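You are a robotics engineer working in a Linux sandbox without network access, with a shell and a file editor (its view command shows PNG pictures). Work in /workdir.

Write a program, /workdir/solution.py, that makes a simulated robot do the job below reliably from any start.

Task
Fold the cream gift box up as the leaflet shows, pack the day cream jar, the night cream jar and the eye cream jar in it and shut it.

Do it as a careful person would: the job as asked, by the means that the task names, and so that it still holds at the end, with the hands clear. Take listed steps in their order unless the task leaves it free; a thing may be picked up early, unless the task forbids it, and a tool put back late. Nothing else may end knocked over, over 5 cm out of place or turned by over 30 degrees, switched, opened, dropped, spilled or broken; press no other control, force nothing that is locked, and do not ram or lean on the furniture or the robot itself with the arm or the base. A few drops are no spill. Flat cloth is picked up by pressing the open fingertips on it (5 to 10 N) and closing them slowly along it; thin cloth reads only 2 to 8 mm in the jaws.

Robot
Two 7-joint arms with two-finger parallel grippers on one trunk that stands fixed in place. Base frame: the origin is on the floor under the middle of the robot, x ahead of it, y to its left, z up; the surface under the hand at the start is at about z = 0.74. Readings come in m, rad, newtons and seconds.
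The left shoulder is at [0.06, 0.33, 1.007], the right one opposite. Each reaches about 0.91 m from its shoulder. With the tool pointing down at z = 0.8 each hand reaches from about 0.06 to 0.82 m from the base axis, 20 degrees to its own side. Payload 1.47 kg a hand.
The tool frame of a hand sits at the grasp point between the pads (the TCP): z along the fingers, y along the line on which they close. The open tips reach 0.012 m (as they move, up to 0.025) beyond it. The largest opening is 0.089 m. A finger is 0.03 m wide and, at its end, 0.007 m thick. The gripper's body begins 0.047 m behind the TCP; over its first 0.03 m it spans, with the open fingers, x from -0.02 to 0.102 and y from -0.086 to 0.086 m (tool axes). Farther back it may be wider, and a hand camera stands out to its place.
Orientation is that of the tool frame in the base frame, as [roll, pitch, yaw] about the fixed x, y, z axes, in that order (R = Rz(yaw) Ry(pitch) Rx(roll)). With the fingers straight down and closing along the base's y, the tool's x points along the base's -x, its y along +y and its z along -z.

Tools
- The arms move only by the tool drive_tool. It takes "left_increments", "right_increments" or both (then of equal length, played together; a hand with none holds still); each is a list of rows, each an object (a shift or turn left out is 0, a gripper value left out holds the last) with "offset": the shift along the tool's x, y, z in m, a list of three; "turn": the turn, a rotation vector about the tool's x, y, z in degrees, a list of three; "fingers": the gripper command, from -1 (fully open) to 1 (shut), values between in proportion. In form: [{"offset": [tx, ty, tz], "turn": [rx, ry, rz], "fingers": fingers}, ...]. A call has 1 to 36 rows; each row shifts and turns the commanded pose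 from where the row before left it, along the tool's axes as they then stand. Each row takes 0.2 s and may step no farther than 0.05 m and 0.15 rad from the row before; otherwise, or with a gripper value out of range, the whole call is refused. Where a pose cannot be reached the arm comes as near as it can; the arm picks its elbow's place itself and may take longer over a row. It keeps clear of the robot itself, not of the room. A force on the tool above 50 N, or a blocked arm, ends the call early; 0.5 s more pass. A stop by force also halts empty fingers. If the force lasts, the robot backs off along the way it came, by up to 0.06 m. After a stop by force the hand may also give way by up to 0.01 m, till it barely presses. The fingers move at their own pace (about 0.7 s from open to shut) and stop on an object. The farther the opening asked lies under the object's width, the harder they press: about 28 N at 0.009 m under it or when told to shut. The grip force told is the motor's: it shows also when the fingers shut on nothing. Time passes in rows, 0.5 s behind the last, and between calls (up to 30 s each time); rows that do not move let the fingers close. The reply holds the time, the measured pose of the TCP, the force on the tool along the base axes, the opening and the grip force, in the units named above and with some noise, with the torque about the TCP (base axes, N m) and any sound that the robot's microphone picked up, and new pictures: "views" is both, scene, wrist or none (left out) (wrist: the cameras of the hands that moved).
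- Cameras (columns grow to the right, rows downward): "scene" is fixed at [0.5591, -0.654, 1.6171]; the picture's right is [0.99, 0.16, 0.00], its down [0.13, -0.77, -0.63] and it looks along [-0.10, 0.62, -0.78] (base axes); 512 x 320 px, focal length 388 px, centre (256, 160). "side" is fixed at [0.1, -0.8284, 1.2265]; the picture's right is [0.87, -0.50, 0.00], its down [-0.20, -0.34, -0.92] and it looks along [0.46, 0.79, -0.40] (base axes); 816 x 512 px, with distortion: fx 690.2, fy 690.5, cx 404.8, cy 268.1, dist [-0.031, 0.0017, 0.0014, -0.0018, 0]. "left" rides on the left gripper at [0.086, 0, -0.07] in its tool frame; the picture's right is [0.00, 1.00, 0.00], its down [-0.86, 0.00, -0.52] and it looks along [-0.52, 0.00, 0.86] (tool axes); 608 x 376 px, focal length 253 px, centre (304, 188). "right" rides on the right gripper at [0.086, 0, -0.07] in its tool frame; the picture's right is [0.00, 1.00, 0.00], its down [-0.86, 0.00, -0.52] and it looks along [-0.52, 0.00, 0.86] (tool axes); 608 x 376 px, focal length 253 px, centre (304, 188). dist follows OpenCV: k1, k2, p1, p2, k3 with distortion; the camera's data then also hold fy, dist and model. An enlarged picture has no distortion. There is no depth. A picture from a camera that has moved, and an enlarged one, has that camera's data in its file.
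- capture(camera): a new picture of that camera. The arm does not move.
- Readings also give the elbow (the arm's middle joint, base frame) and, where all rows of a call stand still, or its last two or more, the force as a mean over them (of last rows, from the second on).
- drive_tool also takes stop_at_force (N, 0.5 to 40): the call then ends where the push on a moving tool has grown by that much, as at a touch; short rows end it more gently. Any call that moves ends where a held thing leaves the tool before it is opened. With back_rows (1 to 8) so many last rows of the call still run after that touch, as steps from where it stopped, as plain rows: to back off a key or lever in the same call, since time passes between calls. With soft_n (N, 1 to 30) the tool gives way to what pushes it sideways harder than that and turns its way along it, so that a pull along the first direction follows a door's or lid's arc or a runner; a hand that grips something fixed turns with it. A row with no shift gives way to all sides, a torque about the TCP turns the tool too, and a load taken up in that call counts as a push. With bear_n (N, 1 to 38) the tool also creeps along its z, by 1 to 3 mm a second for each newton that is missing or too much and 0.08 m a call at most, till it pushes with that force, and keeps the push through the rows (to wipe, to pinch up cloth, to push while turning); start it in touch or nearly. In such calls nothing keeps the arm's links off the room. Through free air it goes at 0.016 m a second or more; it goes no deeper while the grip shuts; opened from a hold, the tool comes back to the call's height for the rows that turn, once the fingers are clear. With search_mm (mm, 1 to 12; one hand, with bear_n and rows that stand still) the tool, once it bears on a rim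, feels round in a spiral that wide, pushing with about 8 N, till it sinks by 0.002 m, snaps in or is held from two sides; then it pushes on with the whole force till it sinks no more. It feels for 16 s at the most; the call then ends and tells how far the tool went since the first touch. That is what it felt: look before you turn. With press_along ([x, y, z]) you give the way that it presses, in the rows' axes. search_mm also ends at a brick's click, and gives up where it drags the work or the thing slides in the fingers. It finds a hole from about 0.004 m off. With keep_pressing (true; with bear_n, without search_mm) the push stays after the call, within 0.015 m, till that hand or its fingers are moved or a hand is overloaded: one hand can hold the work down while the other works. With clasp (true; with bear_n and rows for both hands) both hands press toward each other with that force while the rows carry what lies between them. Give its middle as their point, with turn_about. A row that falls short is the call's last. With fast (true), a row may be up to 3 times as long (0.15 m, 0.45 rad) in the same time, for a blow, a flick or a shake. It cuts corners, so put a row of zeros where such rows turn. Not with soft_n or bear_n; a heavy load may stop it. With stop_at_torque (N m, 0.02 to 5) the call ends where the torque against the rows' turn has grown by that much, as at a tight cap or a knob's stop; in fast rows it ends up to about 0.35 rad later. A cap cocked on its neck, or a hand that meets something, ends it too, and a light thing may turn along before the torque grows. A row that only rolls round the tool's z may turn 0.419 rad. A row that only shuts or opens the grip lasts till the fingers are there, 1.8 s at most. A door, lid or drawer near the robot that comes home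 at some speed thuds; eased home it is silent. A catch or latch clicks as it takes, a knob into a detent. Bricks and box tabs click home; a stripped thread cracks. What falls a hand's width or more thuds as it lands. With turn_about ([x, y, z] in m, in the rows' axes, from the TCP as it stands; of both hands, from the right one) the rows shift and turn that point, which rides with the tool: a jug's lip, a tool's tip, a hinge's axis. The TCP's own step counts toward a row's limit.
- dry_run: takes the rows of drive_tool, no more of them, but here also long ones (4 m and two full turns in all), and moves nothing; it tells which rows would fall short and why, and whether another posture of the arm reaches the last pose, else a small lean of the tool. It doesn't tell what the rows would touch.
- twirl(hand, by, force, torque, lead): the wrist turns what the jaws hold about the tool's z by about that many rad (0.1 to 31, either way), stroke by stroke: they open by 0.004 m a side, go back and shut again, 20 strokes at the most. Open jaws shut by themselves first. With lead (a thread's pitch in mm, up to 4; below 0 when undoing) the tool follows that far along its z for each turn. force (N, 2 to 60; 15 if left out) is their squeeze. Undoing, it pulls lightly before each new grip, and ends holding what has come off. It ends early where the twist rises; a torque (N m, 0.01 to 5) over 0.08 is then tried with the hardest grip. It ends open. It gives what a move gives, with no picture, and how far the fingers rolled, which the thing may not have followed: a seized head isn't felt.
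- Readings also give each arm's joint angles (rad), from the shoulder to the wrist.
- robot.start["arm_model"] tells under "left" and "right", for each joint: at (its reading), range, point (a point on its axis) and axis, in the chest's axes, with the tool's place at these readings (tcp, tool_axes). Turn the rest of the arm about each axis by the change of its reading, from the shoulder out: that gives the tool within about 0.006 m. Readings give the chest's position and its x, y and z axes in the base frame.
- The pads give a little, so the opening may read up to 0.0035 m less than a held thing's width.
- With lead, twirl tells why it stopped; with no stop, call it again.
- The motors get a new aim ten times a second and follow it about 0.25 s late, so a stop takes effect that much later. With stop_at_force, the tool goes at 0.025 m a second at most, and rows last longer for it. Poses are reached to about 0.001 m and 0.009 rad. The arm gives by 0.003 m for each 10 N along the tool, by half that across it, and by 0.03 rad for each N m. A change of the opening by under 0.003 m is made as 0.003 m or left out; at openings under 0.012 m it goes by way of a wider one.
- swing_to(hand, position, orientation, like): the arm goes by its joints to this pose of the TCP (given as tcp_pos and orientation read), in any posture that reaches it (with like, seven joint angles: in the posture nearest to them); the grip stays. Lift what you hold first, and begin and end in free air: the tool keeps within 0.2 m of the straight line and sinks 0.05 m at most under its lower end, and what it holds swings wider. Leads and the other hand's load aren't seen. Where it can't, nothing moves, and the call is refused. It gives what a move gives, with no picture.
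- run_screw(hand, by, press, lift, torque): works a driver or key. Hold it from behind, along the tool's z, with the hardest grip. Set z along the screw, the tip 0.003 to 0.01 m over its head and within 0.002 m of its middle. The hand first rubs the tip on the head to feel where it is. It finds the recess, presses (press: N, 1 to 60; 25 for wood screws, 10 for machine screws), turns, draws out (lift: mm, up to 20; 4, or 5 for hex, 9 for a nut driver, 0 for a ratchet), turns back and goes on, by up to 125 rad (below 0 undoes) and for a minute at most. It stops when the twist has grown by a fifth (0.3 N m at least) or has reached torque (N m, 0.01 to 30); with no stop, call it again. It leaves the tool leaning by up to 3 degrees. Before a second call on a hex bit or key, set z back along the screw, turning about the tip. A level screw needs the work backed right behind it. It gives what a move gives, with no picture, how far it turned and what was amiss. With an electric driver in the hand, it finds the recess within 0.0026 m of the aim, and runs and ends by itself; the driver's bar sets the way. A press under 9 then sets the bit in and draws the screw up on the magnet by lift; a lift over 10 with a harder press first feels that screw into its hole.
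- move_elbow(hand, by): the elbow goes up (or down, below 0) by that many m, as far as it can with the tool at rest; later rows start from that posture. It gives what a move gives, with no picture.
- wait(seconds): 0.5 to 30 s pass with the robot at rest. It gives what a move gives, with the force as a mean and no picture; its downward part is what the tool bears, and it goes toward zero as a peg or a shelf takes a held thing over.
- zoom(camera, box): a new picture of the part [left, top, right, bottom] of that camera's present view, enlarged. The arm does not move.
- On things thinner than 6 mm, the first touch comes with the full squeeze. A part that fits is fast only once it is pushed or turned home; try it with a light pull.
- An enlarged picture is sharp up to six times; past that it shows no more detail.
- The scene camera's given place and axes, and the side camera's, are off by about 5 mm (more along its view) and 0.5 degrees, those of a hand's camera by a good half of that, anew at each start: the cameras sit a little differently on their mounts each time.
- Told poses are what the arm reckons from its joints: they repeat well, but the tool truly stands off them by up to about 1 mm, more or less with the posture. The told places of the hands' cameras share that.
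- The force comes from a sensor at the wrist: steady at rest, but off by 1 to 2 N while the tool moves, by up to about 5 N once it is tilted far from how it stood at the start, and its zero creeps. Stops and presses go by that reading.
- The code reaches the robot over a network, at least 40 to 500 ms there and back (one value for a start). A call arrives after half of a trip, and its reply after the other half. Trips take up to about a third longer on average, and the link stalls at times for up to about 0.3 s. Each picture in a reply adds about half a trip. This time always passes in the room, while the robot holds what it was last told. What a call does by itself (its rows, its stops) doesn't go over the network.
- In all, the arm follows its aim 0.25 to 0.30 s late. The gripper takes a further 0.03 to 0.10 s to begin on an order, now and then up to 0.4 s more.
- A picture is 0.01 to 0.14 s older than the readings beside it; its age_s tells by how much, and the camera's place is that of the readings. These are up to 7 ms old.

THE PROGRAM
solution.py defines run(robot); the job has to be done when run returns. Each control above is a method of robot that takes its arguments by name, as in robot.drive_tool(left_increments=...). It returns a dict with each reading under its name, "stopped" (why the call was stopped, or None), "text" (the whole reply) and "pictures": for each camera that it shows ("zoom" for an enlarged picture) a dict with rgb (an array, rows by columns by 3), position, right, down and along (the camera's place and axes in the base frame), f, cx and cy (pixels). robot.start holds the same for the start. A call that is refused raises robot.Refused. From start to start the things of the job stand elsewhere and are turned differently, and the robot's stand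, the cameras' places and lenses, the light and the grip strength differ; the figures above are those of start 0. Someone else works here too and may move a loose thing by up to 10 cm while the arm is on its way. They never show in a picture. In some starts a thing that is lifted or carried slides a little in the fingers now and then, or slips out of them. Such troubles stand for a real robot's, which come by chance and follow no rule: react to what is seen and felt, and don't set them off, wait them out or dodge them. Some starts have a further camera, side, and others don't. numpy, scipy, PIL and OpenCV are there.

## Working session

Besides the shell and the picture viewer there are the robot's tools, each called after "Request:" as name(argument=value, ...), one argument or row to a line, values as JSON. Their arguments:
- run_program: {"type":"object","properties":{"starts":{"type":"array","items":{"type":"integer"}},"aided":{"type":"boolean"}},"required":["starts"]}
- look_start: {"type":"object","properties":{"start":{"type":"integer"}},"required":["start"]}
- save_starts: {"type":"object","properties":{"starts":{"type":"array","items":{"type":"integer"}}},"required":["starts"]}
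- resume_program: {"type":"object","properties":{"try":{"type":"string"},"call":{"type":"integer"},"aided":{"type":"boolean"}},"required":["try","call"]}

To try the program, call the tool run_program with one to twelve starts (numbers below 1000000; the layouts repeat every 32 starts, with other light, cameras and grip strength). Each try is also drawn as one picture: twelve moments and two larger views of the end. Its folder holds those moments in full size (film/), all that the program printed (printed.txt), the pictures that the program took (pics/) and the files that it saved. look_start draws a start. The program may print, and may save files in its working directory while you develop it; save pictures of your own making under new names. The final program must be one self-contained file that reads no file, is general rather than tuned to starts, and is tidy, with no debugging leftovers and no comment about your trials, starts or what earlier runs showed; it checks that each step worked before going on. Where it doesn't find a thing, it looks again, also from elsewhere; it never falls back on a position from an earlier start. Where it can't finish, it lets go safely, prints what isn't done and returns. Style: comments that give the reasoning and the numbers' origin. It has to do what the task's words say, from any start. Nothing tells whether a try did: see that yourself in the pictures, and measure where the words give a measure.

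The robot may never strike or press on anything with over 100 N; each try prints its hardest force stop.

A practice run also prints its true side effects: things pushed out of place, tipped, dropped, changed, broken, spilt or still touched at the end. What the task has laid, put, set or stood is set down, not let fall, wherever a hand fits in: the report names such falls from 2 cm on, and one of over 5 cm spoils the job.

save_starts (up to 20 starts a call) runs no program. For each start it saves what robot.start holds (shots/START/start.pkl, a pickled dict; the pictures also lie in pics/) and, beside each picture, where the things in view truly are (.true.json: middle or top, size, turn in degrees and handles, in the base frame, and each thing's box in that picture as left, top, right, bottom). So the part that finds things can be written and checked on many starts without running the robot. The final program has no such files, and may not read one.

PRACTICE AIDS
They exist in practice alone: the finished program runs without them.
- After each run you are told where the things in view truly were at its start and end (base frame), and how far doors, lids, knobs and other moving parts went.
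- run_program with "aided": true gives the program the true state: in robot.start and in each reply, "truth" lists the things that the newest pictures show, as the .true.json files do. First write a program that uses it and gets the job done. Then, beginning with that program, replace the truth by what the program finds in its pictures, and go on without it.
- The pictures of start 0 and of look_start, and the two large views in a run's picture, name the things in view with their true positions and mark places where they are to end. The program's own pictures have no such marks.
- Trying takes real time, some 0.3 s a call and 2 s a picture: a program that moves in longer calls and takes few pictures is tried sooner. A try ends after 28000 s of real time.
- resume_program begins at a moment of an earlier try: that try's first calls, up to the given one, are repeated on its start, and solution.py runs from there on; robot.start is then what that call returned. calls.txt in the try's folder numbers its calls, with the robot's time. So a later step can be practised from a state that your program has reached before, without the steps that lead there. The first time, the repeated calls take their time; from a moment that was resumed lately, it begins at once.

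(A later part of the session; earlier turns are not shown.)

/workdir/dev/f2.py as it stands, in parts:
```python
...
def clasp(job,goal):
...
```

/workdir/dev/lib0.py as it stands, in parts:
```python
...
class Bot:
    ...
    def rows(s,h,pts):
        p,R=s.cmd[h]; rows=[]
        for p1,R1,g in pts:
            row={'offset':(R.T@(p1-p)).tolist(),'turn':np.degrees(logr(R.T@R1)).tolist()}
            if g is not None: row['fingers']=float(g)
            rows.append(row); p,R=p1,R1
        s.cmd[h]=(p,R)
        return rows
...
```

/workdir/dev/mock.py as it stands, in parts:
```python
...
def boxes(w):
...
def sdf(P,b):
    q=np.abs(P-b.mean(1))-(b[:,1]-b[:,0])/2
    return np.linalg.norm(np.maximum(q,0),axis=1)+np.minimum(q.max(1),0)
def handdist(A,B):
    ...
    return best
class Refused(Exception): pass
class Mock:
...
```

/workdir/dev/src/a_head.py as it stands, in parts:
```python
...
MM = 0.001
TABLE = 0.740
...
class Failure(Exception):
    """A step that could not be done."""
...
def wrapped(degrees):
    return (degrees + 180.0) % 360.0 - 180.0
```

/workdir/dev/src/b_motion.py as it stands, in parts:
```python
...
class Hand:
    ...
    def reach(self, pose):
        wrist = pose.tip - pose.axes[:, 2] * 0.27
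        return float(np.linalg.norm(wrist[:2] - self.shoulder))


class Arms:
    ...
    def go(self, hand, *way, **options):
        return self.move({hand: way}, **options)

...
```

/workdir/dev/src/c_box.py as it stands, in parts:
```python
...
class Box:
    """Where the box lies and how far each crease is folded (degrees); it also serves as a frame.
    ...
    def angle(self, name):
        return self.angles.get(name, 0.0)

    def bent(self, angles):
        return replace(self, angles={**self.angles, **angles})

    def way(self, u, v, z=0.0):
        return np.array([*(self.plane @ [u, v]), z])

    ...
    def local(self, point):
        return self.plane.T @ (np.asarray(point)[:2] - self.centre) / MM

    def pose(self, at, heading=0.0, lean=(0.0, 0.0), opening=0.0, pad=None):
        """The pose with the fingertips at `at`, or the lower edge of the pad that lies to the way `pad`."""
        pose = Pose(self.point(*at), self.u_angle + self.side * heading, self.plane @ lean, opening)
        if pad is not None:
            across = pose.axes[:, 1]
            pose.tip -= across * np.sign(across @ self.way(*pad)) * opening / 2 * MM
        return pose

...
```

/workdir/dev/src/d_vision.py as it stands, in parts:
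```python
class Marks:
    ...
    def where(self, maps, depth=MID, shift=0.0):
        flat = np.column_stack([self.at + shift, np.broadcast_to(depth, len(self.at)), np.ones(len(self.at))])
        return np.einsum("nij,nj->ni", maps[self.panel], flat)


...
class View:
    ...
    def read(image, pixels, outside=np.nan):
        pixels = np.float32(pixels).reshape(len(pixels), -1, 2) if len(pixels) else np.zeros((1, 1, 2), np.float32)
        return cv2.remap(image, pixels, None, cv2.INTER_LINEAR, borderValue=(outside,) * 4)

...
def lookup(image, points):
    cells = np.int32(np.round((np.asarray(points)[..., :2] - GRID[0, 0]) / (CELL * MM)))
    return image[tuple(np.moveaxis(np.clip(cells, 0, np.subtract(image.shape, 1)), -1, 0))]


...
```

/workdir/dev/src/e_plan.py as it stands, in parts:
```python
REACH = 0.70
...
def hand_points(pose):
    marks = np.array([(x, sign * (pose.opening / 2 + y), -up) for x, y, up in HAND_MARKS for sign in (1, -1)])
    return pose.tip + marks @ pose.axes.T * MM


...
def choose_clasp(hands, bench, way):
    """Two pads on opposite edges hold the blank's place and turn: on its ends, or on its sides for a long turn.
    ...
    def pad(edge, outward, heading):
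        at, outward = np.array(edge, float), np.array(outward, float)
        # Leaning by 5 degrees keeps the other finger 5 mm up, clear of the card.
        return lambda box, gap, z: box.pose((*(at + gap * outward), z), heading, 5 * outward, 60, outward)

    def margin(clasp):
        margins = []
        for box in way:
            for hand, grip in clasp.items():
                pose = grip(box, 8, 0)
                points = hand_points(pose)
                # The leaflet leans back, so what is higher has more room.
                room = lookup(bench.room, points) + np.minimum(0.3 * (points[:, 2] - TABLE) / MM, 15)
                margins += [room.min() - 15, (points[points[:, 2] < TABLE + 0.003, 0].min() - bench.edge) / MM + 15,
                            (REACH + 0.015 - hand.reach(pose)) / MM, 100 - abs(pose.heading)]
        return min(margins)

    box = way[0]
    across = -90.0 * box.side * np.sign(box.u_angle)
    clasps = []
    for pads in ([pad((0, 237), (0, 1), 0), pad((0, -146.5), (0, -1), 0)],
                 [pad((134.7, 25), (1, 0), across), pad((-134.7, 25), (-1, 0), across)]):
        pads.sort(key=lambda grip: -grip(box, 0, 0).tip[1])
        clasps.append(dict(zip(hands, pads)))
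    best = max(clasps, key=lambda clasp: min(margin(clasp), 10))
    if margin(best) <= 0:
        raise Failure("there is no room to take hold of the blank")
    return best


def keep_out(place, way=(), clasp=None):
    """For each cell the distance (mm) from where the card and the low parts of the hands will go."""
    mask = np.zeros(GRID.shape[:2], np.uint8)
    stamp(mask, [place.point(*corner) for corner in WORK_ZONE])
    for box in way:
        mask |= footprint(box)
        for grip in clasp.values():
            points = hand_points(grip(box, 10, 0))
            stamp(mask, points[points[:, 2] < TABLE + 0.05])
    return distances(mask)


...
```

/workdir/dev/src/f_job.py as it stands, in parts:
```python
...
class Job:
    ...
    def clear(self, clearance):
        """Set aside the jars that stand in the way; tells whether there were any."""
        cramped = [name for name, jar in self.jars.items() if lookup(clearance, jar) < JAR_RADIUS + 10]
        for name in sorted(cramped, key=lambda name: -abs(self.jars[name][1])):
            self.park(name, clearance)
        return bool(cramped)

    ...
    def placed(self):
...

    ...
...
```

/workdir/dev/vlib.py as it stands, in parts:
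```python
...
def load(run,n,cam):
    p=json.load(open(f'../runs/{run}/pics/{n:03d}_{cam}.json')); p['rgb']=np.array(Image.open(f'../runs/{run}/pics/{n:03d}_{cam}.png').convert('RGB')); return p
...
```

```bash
            spot = parking_spot(hand, self.bench, keep_out(self.place), self.jars[name], self.others(name))
            return self.carry(name, hand, [], replace(grip, tip=np.array([*spot, grip.tip[2] + 0.3 * MM])))
        # The walls are 46 mm high; the jar rises only beside them, and clears them by 8 mm.
        over, slot = GRIP_HEIGHT + 54, SLOTS[name]
        if abs(u) < 92 and abs(v) < 57:
            way = [(u, v, over)]
        elif hand is self.front_hand:
            way = [(u, min(v, -105), 0), (slot, -105, 0), (slot, -95, over)]
        else:
            # Round the far side of the lid, which stands open between this hand and the tray.
            way = [(u, max(v, 215), 0), (155, 215, 0), (155, 100, 0), (128, 40, 0), (120, 30, over)]
        way = [box.pose(at, opening=grip.opening) for at in (*way, (slot, SLOT_V, over))]
        self.carry(name, hand, way, box.pose((slot, SLOT_V, GRIP_HEIGHT + CARD + 0.3), opening=grip.opening))

    # ---- the box

    def placed(self):
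        return (np.linalg.norm(self.box.centre - self.place.centre) < 0.012
                and abs(wrapped(self.box.lid_angle - self.place.lid_angle)) < 4)

    def place_blank(self):
        arms, box = self.arms, self.box
        way = slide_way(box, self.place)
        clasp = choose_clasp(arms.hands, self.bench, way)
        if self.clear(keep_out(self.place, way, clasp)):
            return
        self.hover({hand: pad(box, 8, 0) for hand, pad in clasp.items()}, 35)
        floor = {hand: self.touch_table(hand, pad(box, 8, 0)) - 0.1 for hand, pad in clasp.items()}
        # 2.5 mm of overlap a side makes about 4 N: a sure hold, and far from buckling the card.
        arms.move({hand: [pad(box, -2.5, floor[hand])] for hand, pad in clasp.items()}, step=2)
        arms.move({hand: [pad(at, -2.5, floor[hand]) for at in way] for hand, pad in clasp.items()})
        self.box = replace(way[-1], lid_angle=wrapped(way[-1].lid_angle))
        arms.move({hand: [pad(way[-1], 5, floor[hand]), pad(way[-1], 6, 12)] for hand, pad in clasp.items()}, step=4)

    def bend_over(self, worker, pad, off, radius, top, seconds):
        """Go on from a lifted panel to `top` degrees, stay there, and let it spring back."""
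        def arc(a):
            r, z = radius * polar(a) + MID * polar(a - 90) + [off, MID]
            return pad(r, z, np.interp(a, [80, 140], [0, 1]))

        self.arms.go(worker, pad(off + 0.39 * radius, 0.93 * radius), *map(arc, np.linspace(85, top, 12)), step=5)
        self.arms.wait(seconds)
        self.arms.go(worker, *map(arc, range(135, 60, -10)), pad(0.82 * radius, 0.93 * radius), pad(0.82 * radius, 110), step=15)

    def fold_side(self, end):
        box, sign = self.box, END[end]
        rest = box.pose((-42 * sign, 8, CARD), 0 if sign < 0 else -180, (-8 * sign, 25))

        def pad(r, z, over=0.0):
            return box.pose((sign * (91.5 + r), 2, z), 90, ((5 + 13 * over) * sign, -10 * over), 60, (sign, 0))

        off = self.lift(self.front_hand, self.lid_hand, rest, pad, 43.2, 10)
        self.bend_over(self.front_hand, pad, off, 30, 151, 15)
        self.release(self.lid_hand)

    def fold_ears(self, which):
        arms, box = self.arms, self.box
        way = -1 if which == "front" else 1
        worker, holder = (self.front_hand, self.lid_hand)[::-way]
        rest = box.pose((0, -35 * way, CARD), 0, (0, -33 * way))

        def peg(sign, a):
            c, s = polar(a)
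            along, normal = np.array([-sign * s, way * c]), np.array([sign * c, way * s])
            u, v = np.array([sign * 93, way * 53.2]) + 33 * along + (15 * abs(c) + 8 * abs(s) + MID) * normal
            return box.pose((u, v, 6), 0, (0, 12 * way))

        signs = [sign for end, sign in END.items() if box.angle(f"{end} {which} ear") < 72]
        self.hover({holder: rest, worker: peg(signs[0], -20)})
        self.hold(holder, rest, 15)
        for sign in signs:
            start = peg(sign, -20)
            if sign != signs[0]:
                self.travel({worker: start})
            arms.go(worker, start.at_height(20), start)
            arms.go(worker, *[peg(sign, a) for a in range(-10, 171, 10)])
            arms.go(worker, *[peg(sign, a) for a in range(150, 60, -15)], peg(sign, 65).at_height(110))
        self.release(holder)

    def raise_front(self, rest):
        arms, box, worker = self.arms, self.box, self.front_hand

        def pad(r, z):
            return box.pose((0, -56.5 - r, z), 0, (0, -5), 60, (0, -1))

        def wedge(r, z):
            return box.pose((0, -56.5 - off - r, max(z, 5.5)), 0, (0, -38), 44, (0, -1))

        off = self.slack = self.lift(worker, self.lid_hand, rest, pad, 89.5, 11, 10)
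        arms.go(worker, *[pad(*(np.interp(a, [10, 20, 40], [78.5, 77, 72]) * polar(a) + [off, 0])) for a in range(14, 42, 3)], step=8)
        arms.go(worker, pad(off + 80, 40), pad(off + 108, 35), wedge(108, 25), wedge(104, 0), step=12)
        arms.go(worker, *[wedge(*(85 * polar(a) - 13 * polar(52))) for a in range(10, 51, 5)],
                *[wedge(*(np.interp(a, [55, 75], [70, 60]) * polar(a))) for a in range(55, 101, 5)], step=8)
        arms.go(worker, wedge(20, 58), wedge(70, 55), wedge(85, 100), step=20)
        self.box = box.bent({"front": 42, "rim": 18})

    def fold_front(self):
        rest = self.box.pose((0, 34, CARD), 0, (0, 35))
        self.raise_front(rest)
        self.release(self.lid_hand)

    def roll_front(self):
        arms, box, worker, holder = self.arms, self.box, self.front_hand, self.lid_hand
        foot = -56.5 - self.slack

        def roof(bend, r):
            crease = np.array([foot, 43.1 + MID]) + 6.9 * polar(90 - min(0.8 * bend, 92))
            normal = polar(180 - bend)
            return crease + r * polar(90 - bend) + MID * normal, normal

        def press(bend):
            v, z = shut_tip(*roof(bend, 30), -15)
            return box.pose((0, v - np.interp(bend, [60, 95], [0, 7]), z), 0, (0, -15))

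        def span(bend):
            inner, _ = roof(bend, np.interp(bend, [60, 130], [29, 33]))
            lean = np.interp(bend, [60, 90, 130], [38, 28, 10])
            return box.pose((0, *inner), 0, (0, -lean), (inner[0] - foot + MID + 1.5) / polar(lean)[0], (0, 1))

        def astride(opening, z):
            return box.pose((0, foot - MID - 1 + max(opening, 11) / 2, z), opening=opening)

        rest = box.pose((0, 34, CARD), 0, (0, 35))
        approach = [box.pose((0, foot + v, z), 0, (0, -15)) for v, z in ((-90, 50), (-50, 55), (-22, 68))]
        self.hover({holder: rest, worker: approach[0]})
        self.hold(holder, rest, 25, box.way(0, -4)[:2])
        arms.go(worker, approach[0])
        arms.go(worker, *approach[1:], press(10), step=7)
        arms.go(worker, *map(press, range(15, 126, 5)))
        arms.wait(8)
        arms.go(worker, *map(press, range(120, 29, -15)), press(30).shifted(box.way(0, -50, 15)))
        arms.go(worker, span(60).shifted(box.way(0, -75, 25)), span(60).shifted(box.way(0, -70)))
        arms.go(worker, span(60), step=7)
        arms.go(worker, *map(span, range(65, 131, 5)))
        arms.go(worker, astride(35, 14), astride(35, 6), step=3)
        for opening in (26, 18, 0):
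            arms.go(worker, *[astride(opening, 6)] * 4)
        self.box = box.bent(TRAY)
        arms.go(worker, astride(18, 6))
        arms.go(worker, astride(18, 20), astride(40, 20), astride(40, 110))
        self.release(holder)

    def on_wall(self, tilt, opening, above=0.0):
        """The hand astride the double front wall, 15 mm up from the base, with the tray reared by `tilt`."""
        v, z = np.array([56.5, MID]) + 109.55 * polar(180 - tilt) + (15 + above) * polar(90 - tilt)
        return self.box.pose((0, v, z), 0, (0, tilt), opening)

    def pinch_wall(self, hand):
        arms, tilt = self.arms, self.box.angle("tilt")
        self.alone(hand, self.on_wall(tilt, 40, 90))
        self.hover({hand: self.on_wall(tilt, 40, 90)}, (self.on_wall(tilt, 40, 90).tip[2] - TABLE) / MM)
        arms.go(hand, self.on_wall(tilt, 40, 45))
        arms.go(hand, self.on_wall(tilt, 40), step=10)
        arms.go(hand, self.on_wall(tilt, 0))
        # Two walls with the ears between them are 10 mm thick.
        if not 7 < arms.opening(hand) < 13:
            raise Failure("the front wall isn't in the fingers")

    def leave_wall(self, hand, tilt):
        self.arms.go(hand, self.on_wall(tilt, 40))
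        self.arms.go(hand, self.on_wall(tilt, 40, 50), step=10)
        self.box = self.box.bent({"tilt": tilt})

    def seat_tabs(self):
        arms, hand = self.arms, self.lid_hand
        self.pinch_wall(hand)
        self.leave_wall(hand, 0)
        if arms.clicks < 2:
            for u in (50, -50):
                rim = self.box.pose((u, -53, 46))
                arms.go(hand, rim.shifted([0, 0, 20]), rim.shifted([0, 0, 3]))
                arms.go(hand, *[hand.aim] * 8, bear_n=18)
                self.release(hand)

    def fold_back(self):
        arms, hand, start = self.arms, self.lid_hand, self.box.angle("tilt")
        self.pinch_wall(hand)
        arms.go(hand, *[self.on_wall(tilt, 0) for tilt in np.linspace(start, 92, 24)], carrying=True)
        arms.wait(15)
        arms.go(hand, *[self.on_wall(tilt, 0) for tilt in range(88, 51, -4)], carrying=True)
        self.leave_wall(hand, 52)

    def fold_wing(self, end):
        box, sign = self.box, END[end]
        rest = box.pose((-40 * sign, 160, CARD), 0 if sign < 0 else 180, (-4 * sign, -17))

        def pad(r, z, over=0.0):
            return box.pose((sign * (87 + r), 162, z), -90, ((7 + 11 * over) * sign, 8 * over), 38, (sign, 0))

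        top = 152 if box.angle(f"{end} wing") < 70 else 164
        off = self.lift(self.lid_hand, self.front_hand, rest, pad, 34, 10)
        self.bend_over(self.lid_hand, pad, off, 24, top, 10)
        self.release(self.front_hand)

    def fold_flap(self):
        arms, box, worker, holder = self.arms, self.box, self.lid_hand, self.front_hand

        def pad(r, z):
            return box.pose((0, 202.7 + r, z), 0, (0, np.interp(z, [2, 18], [7, 25])), 36, (0, 1))

        def arc(a):
            return pad(*(25 * polar(a) + MID * polar(a - 90) + [off, MID]))

        def press(a):
            lean, normal = np.interp(a, [60, 110], [40, 25]), polar(a - 90)
            return box.pose((0, *shut_tip([202.7 + off, MID] + 22 * polar(a) + MID * normal, normal, lean)), 0, (0, lean))

        off = self.lift(worker, holder, box.pose((0, 112, CARD), 0, (0, -15)), pad, 34.3, 11)
        arms.go(worker, pad(off + 9, 22), *map(arc, range(85, 110, 6)), step=5)
        arms.go(worker, arc(85), pad(35, 22), pad(45, 59), step=15)
        arms.go(worker, press(60).shifted(box.way(0, 25, 35)), press(60).shifted(box.way(0, 20)))
        arms.go(worker, *map(press, np.linspace(60, 148, 12)), step=5)
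        arms.go(worker, *map(press, range(135, 70, -15)), press(75).shifted(box.way(0, 20, 90)), step=20)
        self.release(holder)

    def lower_tray(self):
        hand, start = self.lid_hand, self.box.angle("tilt")
        self.pinch_wall(hand)
        self.arms.go(hand, *[self.on_wall(tilt, 0) for tilt in np.linspace(start, 0, 13)], carrying=True)
        self.box = self.box.bent({"back": start})
        self.leave_wall(hand, 0)

    def shut_lid(self):
        arms, box, worker, holder = self.arms, self.box, self.lid_hand, self.front_hand
        back, lid = box.angle("back"), box.angle("lid")

        def push(back, lid):
            a = back + lid
            lean, normal = np.interp(a, [45, 80], [55, 30]), polar(a - 90)
            point = np.array([56.5, MID]) + 43.1 * polar(back) + 80 * polar(a) + MID * normal
            return box.pose((0, *shut_tip(point, normal, lean)), 0, (0, lean))

        def tuck(v):
            return box.pose((0, *([v, 58] - 6.3 * polar(40))), 0, (0, -40))

        rest = box.pose((0, *([-55, 46] + 6.3 * polar(35))), 0, (0, -35))
        start = push(back - 8, lid)
        behind = start.shifted(box.way(0, 50))
        self.hover({holder: rest, worker: behind}, TRANSIT)
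        arms.move({holder: [rest.at_height(90)], worker: [behind]})
        self.hold(holder, rest, 12)
        arms.go(worker, start, *[push(a, lid + np.interp(a, [back, back + 15], [0, 12 if lid < 20 else 0]))
                                 for a in np.arange(back - 4, 90, 4)], step=10)
        arms.go(worker, *[push(90, a) for a in np.linspace(max(16, lid), max(52, lid), 10)])
        arms.go(holder, holder.aim.shifted(box.way(0, -8, 10)), step=4)
        arms.trust_readings(holder)
        arms.go(holder, holder.aim.shifted(box.way(0, -80, 30)))
        arms.go(worker, *[push(90, max(a, lid)) for a in (56, 60, 64, 67)])
        arms.go(holder, tuck(-90), tuck(-62))
        arms.go(holder, tuck(-44), step=4)
        arms.go(worker, *[push(90, max(a, lid)) for a in (70, 73, 76)])
        arms.go(holder, tuck(-60), tuck(-120).at_height(80), step=15)
        arms.go(worker, *[push(90, a) for a in (80, 84, 87, 90, 92, 92, 92)], step=4)
        arms.go(worker, push(90, 82), step=3)
        self.box = box.bent({"back": 90, "lid": 90})

    # ---- the whole

    def achieve(self, act, done, doubtful=(), tries=4):
        """Act, look, and act again until the look shows the step done."""
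        for _ in range(tries):
            try:
                act()
            except Failure as why:
                print(f"Starting this step anew: {why}")
                self.withdraw()
            views = self.look(*doubtful)
            if done(views):
                return
        raise Failure("it wouldn't come right")

    def fold(self, act, limits):
        """A folding step: done when each named crease stands at its limit or beyond."""
        def cleared_act():
            if not self.clear(keep_out(self.place)):
                act()

        self.achieve(cleared_act, lambda _: all(self.box.angle(crease) >= limit for crease, limit in limits.items()), list(limits))

    def is_shut(self, views):
        angle, match = lid_angle_by_print(views, self.box)
        return self.box.angle("back") > 84 and match > 0.6 and angle > 87

    def steps(self):
        """The job in the leaflet's order, as (what, how)."""
        fold, achieve = self.fold, self.achieve
        yield "find the blank and the jars", self.survey
        yield "lay the blank square", lambda: achieve(self.place_blank, lambda _: self.placed(), tries=7)
        for end in END:
            yield f"fold up the {end} side", lambda end=end: fold(lambda: self.fold_side(end), {f"{end} side": 70})
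        for which in ("front", "back"):
            yield f"fold in the {which} ears", lambda which=which: fold(lambda: self.fold_ears(which), {f"{end} {which} ear": 72 for end in END})
        yield "fold up the front wall", lambda: fold(self.fold_front, {"front": 25})
        yield "roll the front wall over the ears", lambda: fold(self.roll_front, {"front": 84})
        yield "seat its tabs", lambda: self.arms.clicks >= 2 or achieve(self.seat_tabs, lambda _: self.arms.clicks >= 2)
        yield "fold up the back wall", lambda: fold(self.fold_back, {"tilt": 35})
        for end in END:
            yield f"fold the {end} lid wing", lambda end=end: fold(lambda: self.fold_wing(end), {f"{end} wing": 84})
        yield "fold the lid flap", lambda: fold(self.fold_flap, {"flap": 55})
        yield "set the tray down", lambda: achieve(self.lower_tray, lambda _: self.box.angle("tilt") < 5, ["tilt", "back"])
        for name in JARS:
            yield f"pack the {name} cream jar", lambda name=name: achieve(lambda: self.pack(name), lambda _: self.in_slot(name), tries=6)
        yield "shut the lid", lambda: achieve(self.shut_lid, self.is_shut, ["back", "lid"])


def run(robot):
    job = Job(robot)
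    steps = list(job.steps())
    for index, (_, step) in enumerate(steps):
        try:
            step()
        except Failure as why:
            job.withdraw()
            print(f"Stopped, because {why}. Not done: " + "; ".join(what for what, _ in steps[index:]) + ".")
            return
    print("The box is folded, packed and shut.")
E
cat > pt1.py <<'E'
import pickle,glob
for f in sorted(glob.glob('src/*.py')): exec(open(f).read())
o=pickle.load(open('maps.pkl','rb')); hands=(Hand('left',1),Hand('right',-1)); ims=[]
for s,(c,a,jars,e,room) in o.items():
    B=Bench.__new__(Bench); B.edge=e; obst=(room==0)&(GRID[...,0]>0.68)&(abs(GRID[...,1])<0.33)|(abs(GRID[...,1])>0.6)|(GRID[...,0]>0.95); B.room=distances(obst)
    box=Box(c,a,1 if a>0 else -1); P=workplace(B,box.side); way=slide_way(box,P)
    try: cl=choose_clasp(hands,B,way)
    except Failure as f: print(s,f,box.u_angle); continue
    K=keep_out(P,way,cl); jars=dict(jars); old=dict(jars); info=[]
    for n in sorted([n for n,j in jars.items() if lookup(K,j)<31],key=lambda n:-abs(jars[n][1])):
        h=hands[0] if jars[n][1]>P.centre[1] else hands[1]; oth=[j for k,j in jars.items() if k!=n]
        g=jar_grip(h,B,box,jars[n],oth); jars[n]=parking_spot(h,B,K,jars[n],oth); info.append(f'{n}:{g.heading}/{np.linalg.norm(g.lean):.0f}/{g.opening:.0f}')
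    far=[n for n,j in jars.items() if np.linalg.norm(j-hands[int(j[1]<0)].shoulder)>.7]
    print(s,f'x={P.centre[0]:.3f} turn {box.u_angle:.0f}','side' if abs(cl[hands[0]](way[-1],0,0).heading)>45 else 'end',*info,far or '',end=' | ')
    im=np.zeros((*GRID.shape[:2],3),'u1')+120; im[K==0]=(120,150,120); im[obst]=(200,60,60); im[GRID[...,0]<e]//=3; im[footprint(box)>0]=(220,200,150)
    for j in old.values(): im[np.linalg.norm(GRID-j,axis=2)<.021]=(0,0,255)
    for j in jars.values(): im[np.linalg.norm(GRID-j,axis=2)<.021]=255
    for g in cl.values():
        for b in way: im[np.linalg.norm(GRID-g(b,0,0).tip[:2],axis=2)<.006]=0
    im=im[::-1,::-1].copy()[20:190,10:270]; cv2.putText(im,f'{s}',(3,165),0,.45,(255,255,0)); ims.append(im)
ims+=[ims[0]*0]*(42-len(ims))
cv2.imwrite('/tmp/m.png',np.vstack([np.hstack(ims[r*7:r*7+7]) for r in range(6)])[...,::-1])
E
time python3 pt1.py
```

```text
38 x=0.485 turn 60 side eye:0/0/66 night:0/0/66  | 40 x=0.495 turn -12 end day:0/0/66 eye:0/0/66 night:0/0/66  | 46 there is no room to take hold of the blank 78.89728478941868
47 x=0.520 turn -57 end day:0/0/66 eye:0/0/66  | 59 x=0.560 turn 41 side day:0/0/66 night:0/0/66  | 60 x=0.515 turn 77 side night:0/0/66  | 0 x=0.520 turn -61 end eye:0/0/66 night:0/0/66 day:0/0/66  | 1 x=0.520 turn 20 end night:0/0/66 eye:0/0/66  | 2 x=0.510 turn 60 side day:0/0/66 eye:0/0/66 night:0/0/66  | 3 there is no room to take hold of the blank 86.27674901529747
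4 x=0.515 turn -39 end night:0/0/66 eye:0/0/66  | 5 x=0.555 turn -60 side eye:0/0/66 day:0/0/66  | 6 x=0.480 turn 60 side eye:0/0/66 night:0/0/66  | 7 x=0.520 turn -82 side eye:0/0/66 day:0/0/66 ['night'] | 8 x=0.475 turn -12 end day:0/0/66 eye:0/0/66 night:0/0/66  | 9 x=0.520 turn 53 end night:0/0/66 eye:0/0/66  | 10 x=0.490 turn -84 side day:0/0/66 night:45/0/66 eye:0/0/66  | 11 x=0.520 turn -75 side eye:0/0/66 night:0/0/66 day:0/0/66  | 12 x=0.520 turn 12 end day:0/0/66  | 13 x=0.510 turn 85 side night:0/0/66 day:0/0/66  | 14 there is no room to take hold of the blank 78.9365340661472
15 x=0.520 turn -57 end day:0/0/66 eye:0/0/66  | 16 x=0.520 turn 51 side eye:0/0/66 night:0/0/66  | 17 x=0.520 turn 58 side day:0/0/66 eye:0/0/66  | 18 there is no room to take hold of the blank -62.71786237826444
19 x=0.520 turn -26 end day:0/0/66  | 20 x=0.520 turn 64 side night:0/0/66 day:0/0/66  | 21 x=0.520 turn 67 side eye:0/0/66 day:0/0/66 night:0/0/66  | 22 x=0.520 turn -77 side eye:0/0/66 day:0/0/66  | 23 x=0.520 turn -90 side eye:0/0/66 day:0/0/66  | 24 x=0.520 turn -41 end eye:0/0/66 night:0/0/66 day:0/0/66  | 25 x=0.480 turn 83 side day:0/0/66 eye:0/0/66  | 26 x=0.520 turn -90 side eye:0/0/66 night:0/0/66  | 27 x=0.560 turn 41 side day:0/0/66 night:0/0/66  | 28 x=0.520 turn 77 side night:0/0/66  | 29 x=0.565 turn 12 end night:0/0/66 eye:0/0/66 day:0/0/66  | 30 x=0.520 turn -58 end day:0/0/66 night:0/0/66 eye:0/0/66  | 31 x=0.460 turn 66 side eye:0/0/66 night:0/0/66  | 
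real	0m24.502s
user	0m22.821s
sys	0m1.747s
```

View /tmp/m.png

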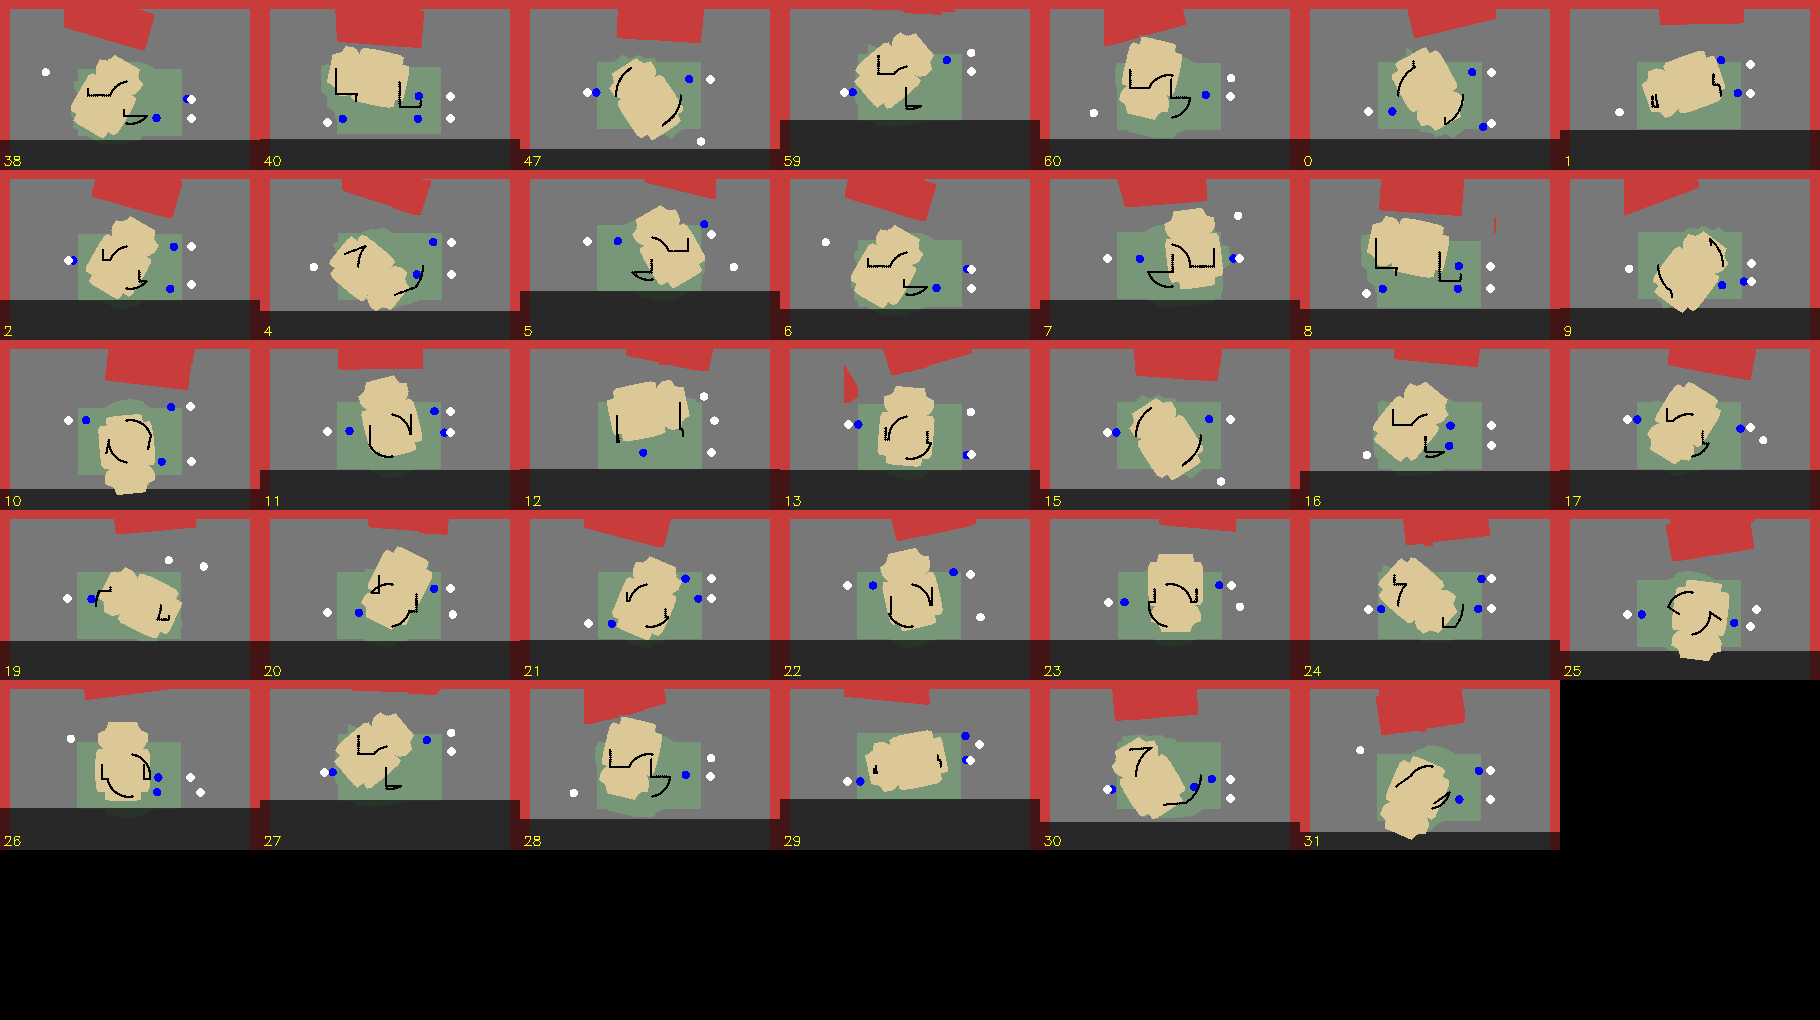

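```bash
cd /workdir/dev; python3 - <<'E'
s=open('src/e_plan.py').read()
a=s.index("    def margin(clasp):"); b=s.index("    box = way[0]\n")
s=s[:a]+'''    def possible(hand, pose):
        points = hand_points(pose)
        # The leaflet leans back, so what is higher has more room. Half a fingertip on the bench is enough.
        room = lookup(bench.room, points) + np.minimum(0.3 * (points[:, 2] - TABLE) / MM, 15)
        return room.min() > 15 and pose.tip[0] > bench.edge + 0.015 and hand.reach(pose) < REACH and abs(pose.heading) < 80

    def length(clasp):
        """How many stations of the way this hold can go."""
        return next((index for index, box in enumerate(way)
                     if not all(possible(hand, grip(box, 8, 0)) for hand, grip in clasp.items())), len(way))

'''+s[b:]
a=s.index("    best = max(clasps"); b=s.index("def keep_out")
s=s[:a]+'''    best = max(clasps, key=length)
    if length(best) < min(4, len(way)):
        raise Failure("there is no room to take hold of the blank")
    return best, way[:length(best)]


'''+s[b:]
s=s.replace("abs(pose.heading) < 80","abs(pose.heading) < 91")
open('src/e_plan.py','w').write(s)
s=open('src/f_job.py').read()
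s=s.replace('''        clasp = choose_clasp(arms.hands, self.bench, way)
        if self.clear(keep_out(self.place, way, clasp)):''','''        clasp, part = choose_clasp(arms.hands, self.bench, way)
        if self.clear(keep_out(self.place, way, clasp)):''')
s=s.replace("for at in way] for hand, pad","for at in part] for hand, pad").replace("replace(way[-1], lid_angle=wrapped(way[-1].lid_angle))","replace(part[-1], lid_angle=wrapped(part[-1].lid_angle))").replace("[pad(way[-1], 5, floor[hand]), pad(way[-1], 6, 12)]","[pad(part[-1], 5, floor[hand]), pad(part[-1], 6, 12)]")
open('src/f_job.py','w').write(s)
m=open('mock.py').read()
geo=m[:m.index('class Refused')]
open('mock2.py','w').write(geo+'''
import pickle,glob,cv2
G={}
exec(''.join(open(f).read() for f in sorted(glob.glob('/workdir/dev/src/*.py'))),G)
class Refused(Exception): pass
LOW=[]
class Mock:
    Refused=Refused
    def __init__(s):
        s.n=0; s.t=0; s.job=None; s.tag=''; s.worst={}; s.grip={'left':None,'right':None}
        s.H={h:[np.array([0.56,0.2*k,1.0]),np.diag([1.,-1,-1]),88.8] for h,k in(('left',1),('right',-1))}
        s.start=s.rep()
    def rep(s):
        r={'stopped':None,'text':'heard: click' if 'seat' in s.tag else '','pictures':{'left':0,'right':0},'time_s':s.t}
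        for h,(p,R,w) in s.H.items():
            if w==30 or abs(w-30)<1e-6: w=41
            if w<1e-6 and any(k in s.tag for k in('back wall','tray down','seat')): w=10
            r[h+'_tcp_pos']=p.copy(); r[h+'_orientation']=Rot.from_matrix(R).as_euler('xyz'); r[h+'_width']=w/1000; r[h+'_force']=[0,0,0]
        return r
    def drive_tool(s,left_increments=None,right_increments=None,**kw):
        s.n+=1; rows={'left':left_increments,'right':right_increments}; n=len(left_increments or right_increments); assert n<=36
        box=s.job.box; CP=G['BORDER'].where(box.placed())*1000; CN=[list(G['PANELS'])[i] for i in G['BORDER'].panel]
        W=s.worst.setdefault(s.tag,{'hands':(1e9,),'table':(1e9,),'card':(1e9,),'reach':(0,),'head':(0,)})
        for i in range(n):
            for h,rs in rows.items():
                if not rs: continue
                r=rs[i]; p,R,w=s.H[h]; tn=np.radians(r['turn'])
                assert np.linalg.norm(r['offset'])<=0.05 and np.linalg.norm(tn)<=0.15,(s.tag,s.n,r)
                s.H[h]=p,R,w=[p+R@r['offset'],R@Rot.from_rotvec(tn).as_matrix(),(1-r['fingers'])*44.4 if 'fingers' in r else w]
                wr=p-R[:,2]*.247; W['reach']=min(W['reach'],(-1000*np.linalg.norm(wr-[0.06,0.33 if h=='left' else -0.33,1.007]),h,str(s.n)))
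                for k,b in boxes(w).items():
                    C=np.array(list(itertools.product(*b)))@R.T+p*1000
                    if s.job.placed() and 'pack' not in s.tag and 'lay' not in s.tag: LOW.extend(s.job.place.local(c/1000) for c in C[C[:,2]<740+32])
                    if k[:3] in('pla','rib') and 'pack' not in s.tag: continue
                    if k[:3] not in('pla','rib'): W['table']=min(W['table'],(C[:,2].min()-740,h,k))
                    d=sdf((CP-p*1000)@R,b); j=d.argmin(); W['card']=min(W['card'],(d[j]-1.5,h,k,CN[j],str(s.n)))
            if np.linalg.norm(s.H['left'][0]-s.H['right'][0])<.3: W['hands']=min(W['hands'],handdist(s.H['left'],s.H['right'])+(str(s.n),))
        s.t+=0.2*n+0.8
        return s.rep()
    def wait(s,seconds): s.n+=1; s.t+=seconds; return s.rep()
    def capture(s,camera): s.n+=1; return s.rep()
Job=G['Job']; Box=G['Box']; GRID=G['GRID']
Job.views=lambda s,*h:[]
G['fit']=lambda v,b,*a,**k:b; G['agreement']=lambda v,b:1.0; G['lid_angle_by_print']=lambda v,b:(90,1)
G['find_jar']=lambda v,n,near=None,span=None:near
REST={'side':80,'ear':87,'wing':90,'flap':72}
def measure(views,box,doubtful):
    if 'tilt' in doubtful and box.angle('tilt')>40: return box.bent({'tilt':47})
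    return box.bent({d:v for d in doubtful for k,v in REST.items() if d.endswith(k)})
Job.measure=staticmethod(measure)
def play(s,upto=99,quiet=False):
    c,a,jars,e,room=pickle.load(open('/workdir/dev/maps.pkl','rb'))[s]
    m=Mock(); job=m.job=Job(m); B=G['Bench'].__new__(G['Bench']); B.edge=e
    B.room=G['distances']((room==0)&(GRID[...,0]>0.68)&(abs(GRID[...,1])<0.33)|(abs(GRID[...,1])>0.6)|(GRID[...,0]>0.95))
    job.box=Box(c,a,1 if a>0 else -1); job.bench=B; job.jars=dict(jars); job.place=G['workplace'](B,job.box.side)
    for what,step in list(job.steps())[1:upto]:
        m.tag=what; step()
        if what in m.worst: print(s,f'{what[:22]:22s} t={m.t:.0f}',' | '.join(f'{k} {abs(v[0]) if k=="reach" else v[0]:.0f} '+'/'.join(v[1:]) for k,v in m.worst[what].items() if k!='head' and v[0]<1e8))
    return m
if __name__=='__main__':
    upto=int(sys.argv[1])
    for s in sys.argv[2:]: play(int(s),upto)
    if LOW: print(cv2.approxPolyDP(cv2.convexHull(np.float32(LOW)),4,True)[:,0].round().tolist())
''')
E
time python3 mock2.py 99 29 & python3 mock2.py 2 46 3 18 7 23 40 31 > /tmp/o2; wait; cat /tmp/o2
```

```text
29 lay the blank square   t=72 table 35 left/carrier-1 | card 33 left/carrier-1/flap/49 | reach 681 right/14
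29 fold up the far side   t=130 hands 24 body/knuckle-1/65 | table 28 left/carrier1 | card 26 left/carrier1/base/59 | reach 724 right/56
29 fold up the near side  t=183 hands 12 body/carrier21/84 | table 28 left/carrier-1 | card 11 left/body/far back ear/77 | reach 651 left/75
29 fold in the front ears t=223 hands 23 body/body/105 | table 24 left/carrier-1 | card 1 right/carrier-1/far front ear/99 | reach 667 right/94
29 fold in the back ears  t=263 hands 22 body/body/125 | table 24 right/carrier1 | card 2 left/carrier1/far back ear/119 | reach 690 left/114
29 fold up the front wall t=302 hands 38 knuckle1/plate-1/145 | table 22 right/carrier1 | card 26 left/carrier-1/base/136 | reach 608 left/132
29 roll the front wall ov t=358 hands 8 knuckle1/knuckle-1/171 | table 23 left/carrier-1 | card -8 right/carrier21/inner/165 | reach 608 left/152
29 seat its tabs          t=381 hands 124 knuckle1/knuckle-1/189 | table 54 left/carrier1 | card 7 left/carrier-1/rim/186 | reach 681 left/179
29 fold up the back wall  t=428 hands 124 knuckle1/knuckle-1/194 | table 54 left/carrier1 | card 7 left/carrier-1/rim/201 | reach 681 left/194
29 fold the far lid wing  t=482 hands 18 body/block/221 | table 34 right/carrier-1 | card 11 left/cam/far side/219 | reach 701 left/211
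29 fold the near lid wing t=531 hands 6 body/block/240 | table 34 right/carrier1 | card 11 left/cam/near side/238 | reach 694 right/231
29 fold the lid flap      t=572 hands 14 knuckle1/knuckle-1/258 | table 29 left/carrier-1 | card 12 right/body/rim/253 | reach 626 right/250
29 set the tray down      t=596 hands 124 knuckle1/knuckle-1/282 | table 54 left/carrier1 | card -12 left/knuckle-1/front/279 | reach 681 left/282
29 pack the day cream jar t=623 hands 127 knuckle1/knuckle-1/285 | table 46 left/carrier1 | card 4 left/carrier1/rim/295 | reach 715 left/293
29 pack the night cream j t=647 hands 127 knuckle1/knuckle-1/300 | table 46 right/carrier-1 | card 4 right/carrier1/rim/310 | reach 608 right/312
29 pack the eye cream jar t=671 hands 127 knuckle1/knuckle-1/315 | table 46 right/carrier-1 | card 4 right/carrier1/rim/325 | reach 649 right/327
29 shut the lid           t=711 hands 18 plate1/rib-1/344 | table 65 left/knuckle-1 | card -2 left/carrier-1/flap/337 | reach 608 left/349
[[10.0, -219.0], [136.0, -84.0], [156.0, 10.0], [142.0, 170.0], [10.0, 286.0], [-10.0, 286.0], [-142.0, 170.0], [-156.0, -6.0], [-136.0, -84.0], [-10.0, -219.0]]
46 lay the blank square   t=89 hands 73 knuckle1/knuckle-1/37 | table 35 left/carrier-1 | card 32 left/carrier-1/inner/37 | reach 715 left/39
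3 lay the blank square   t=101 hands 73 knuckle1/knuckle-1/49 | table 35 left/carrier-1 | card 32 right/carrier1/near wing/49 | reach 718 left/51
18 lay the blank square   t=101 hands 73 knuckle1/knuckle-1/49 | table 35 left/carrier-1 | card 32 right/carrier1/inner/49 | reach 718 right/51
7 lay the blank square   t=70 hands 73 knuckle1/knuckle-1/37 | table 35 left/carrier-1 | card 32 right/carrier1/back/38 | reach 694 right/40
23 lay the blank square   t=67 hands 73 knuckle1/knuckle-1/37 | table 35 left/carrier-1 | card 32 right/carrier1/far side/37 | reach 708 right/40
40 lay the blank square   t=79 table 35 left/carrier-1 | card 32 left/carrier-1/near wing/49 | reach 622 left/41
31 lay the blank square   t=66 hands 73 knuckle1/knuckle-1/37 | table 35 left/carrier-1 | card 32 left/carrier-1/inner/37 | reach 658 left/39
real	0m15.376s
user	0m15.173s
sys	0m0.060s
```

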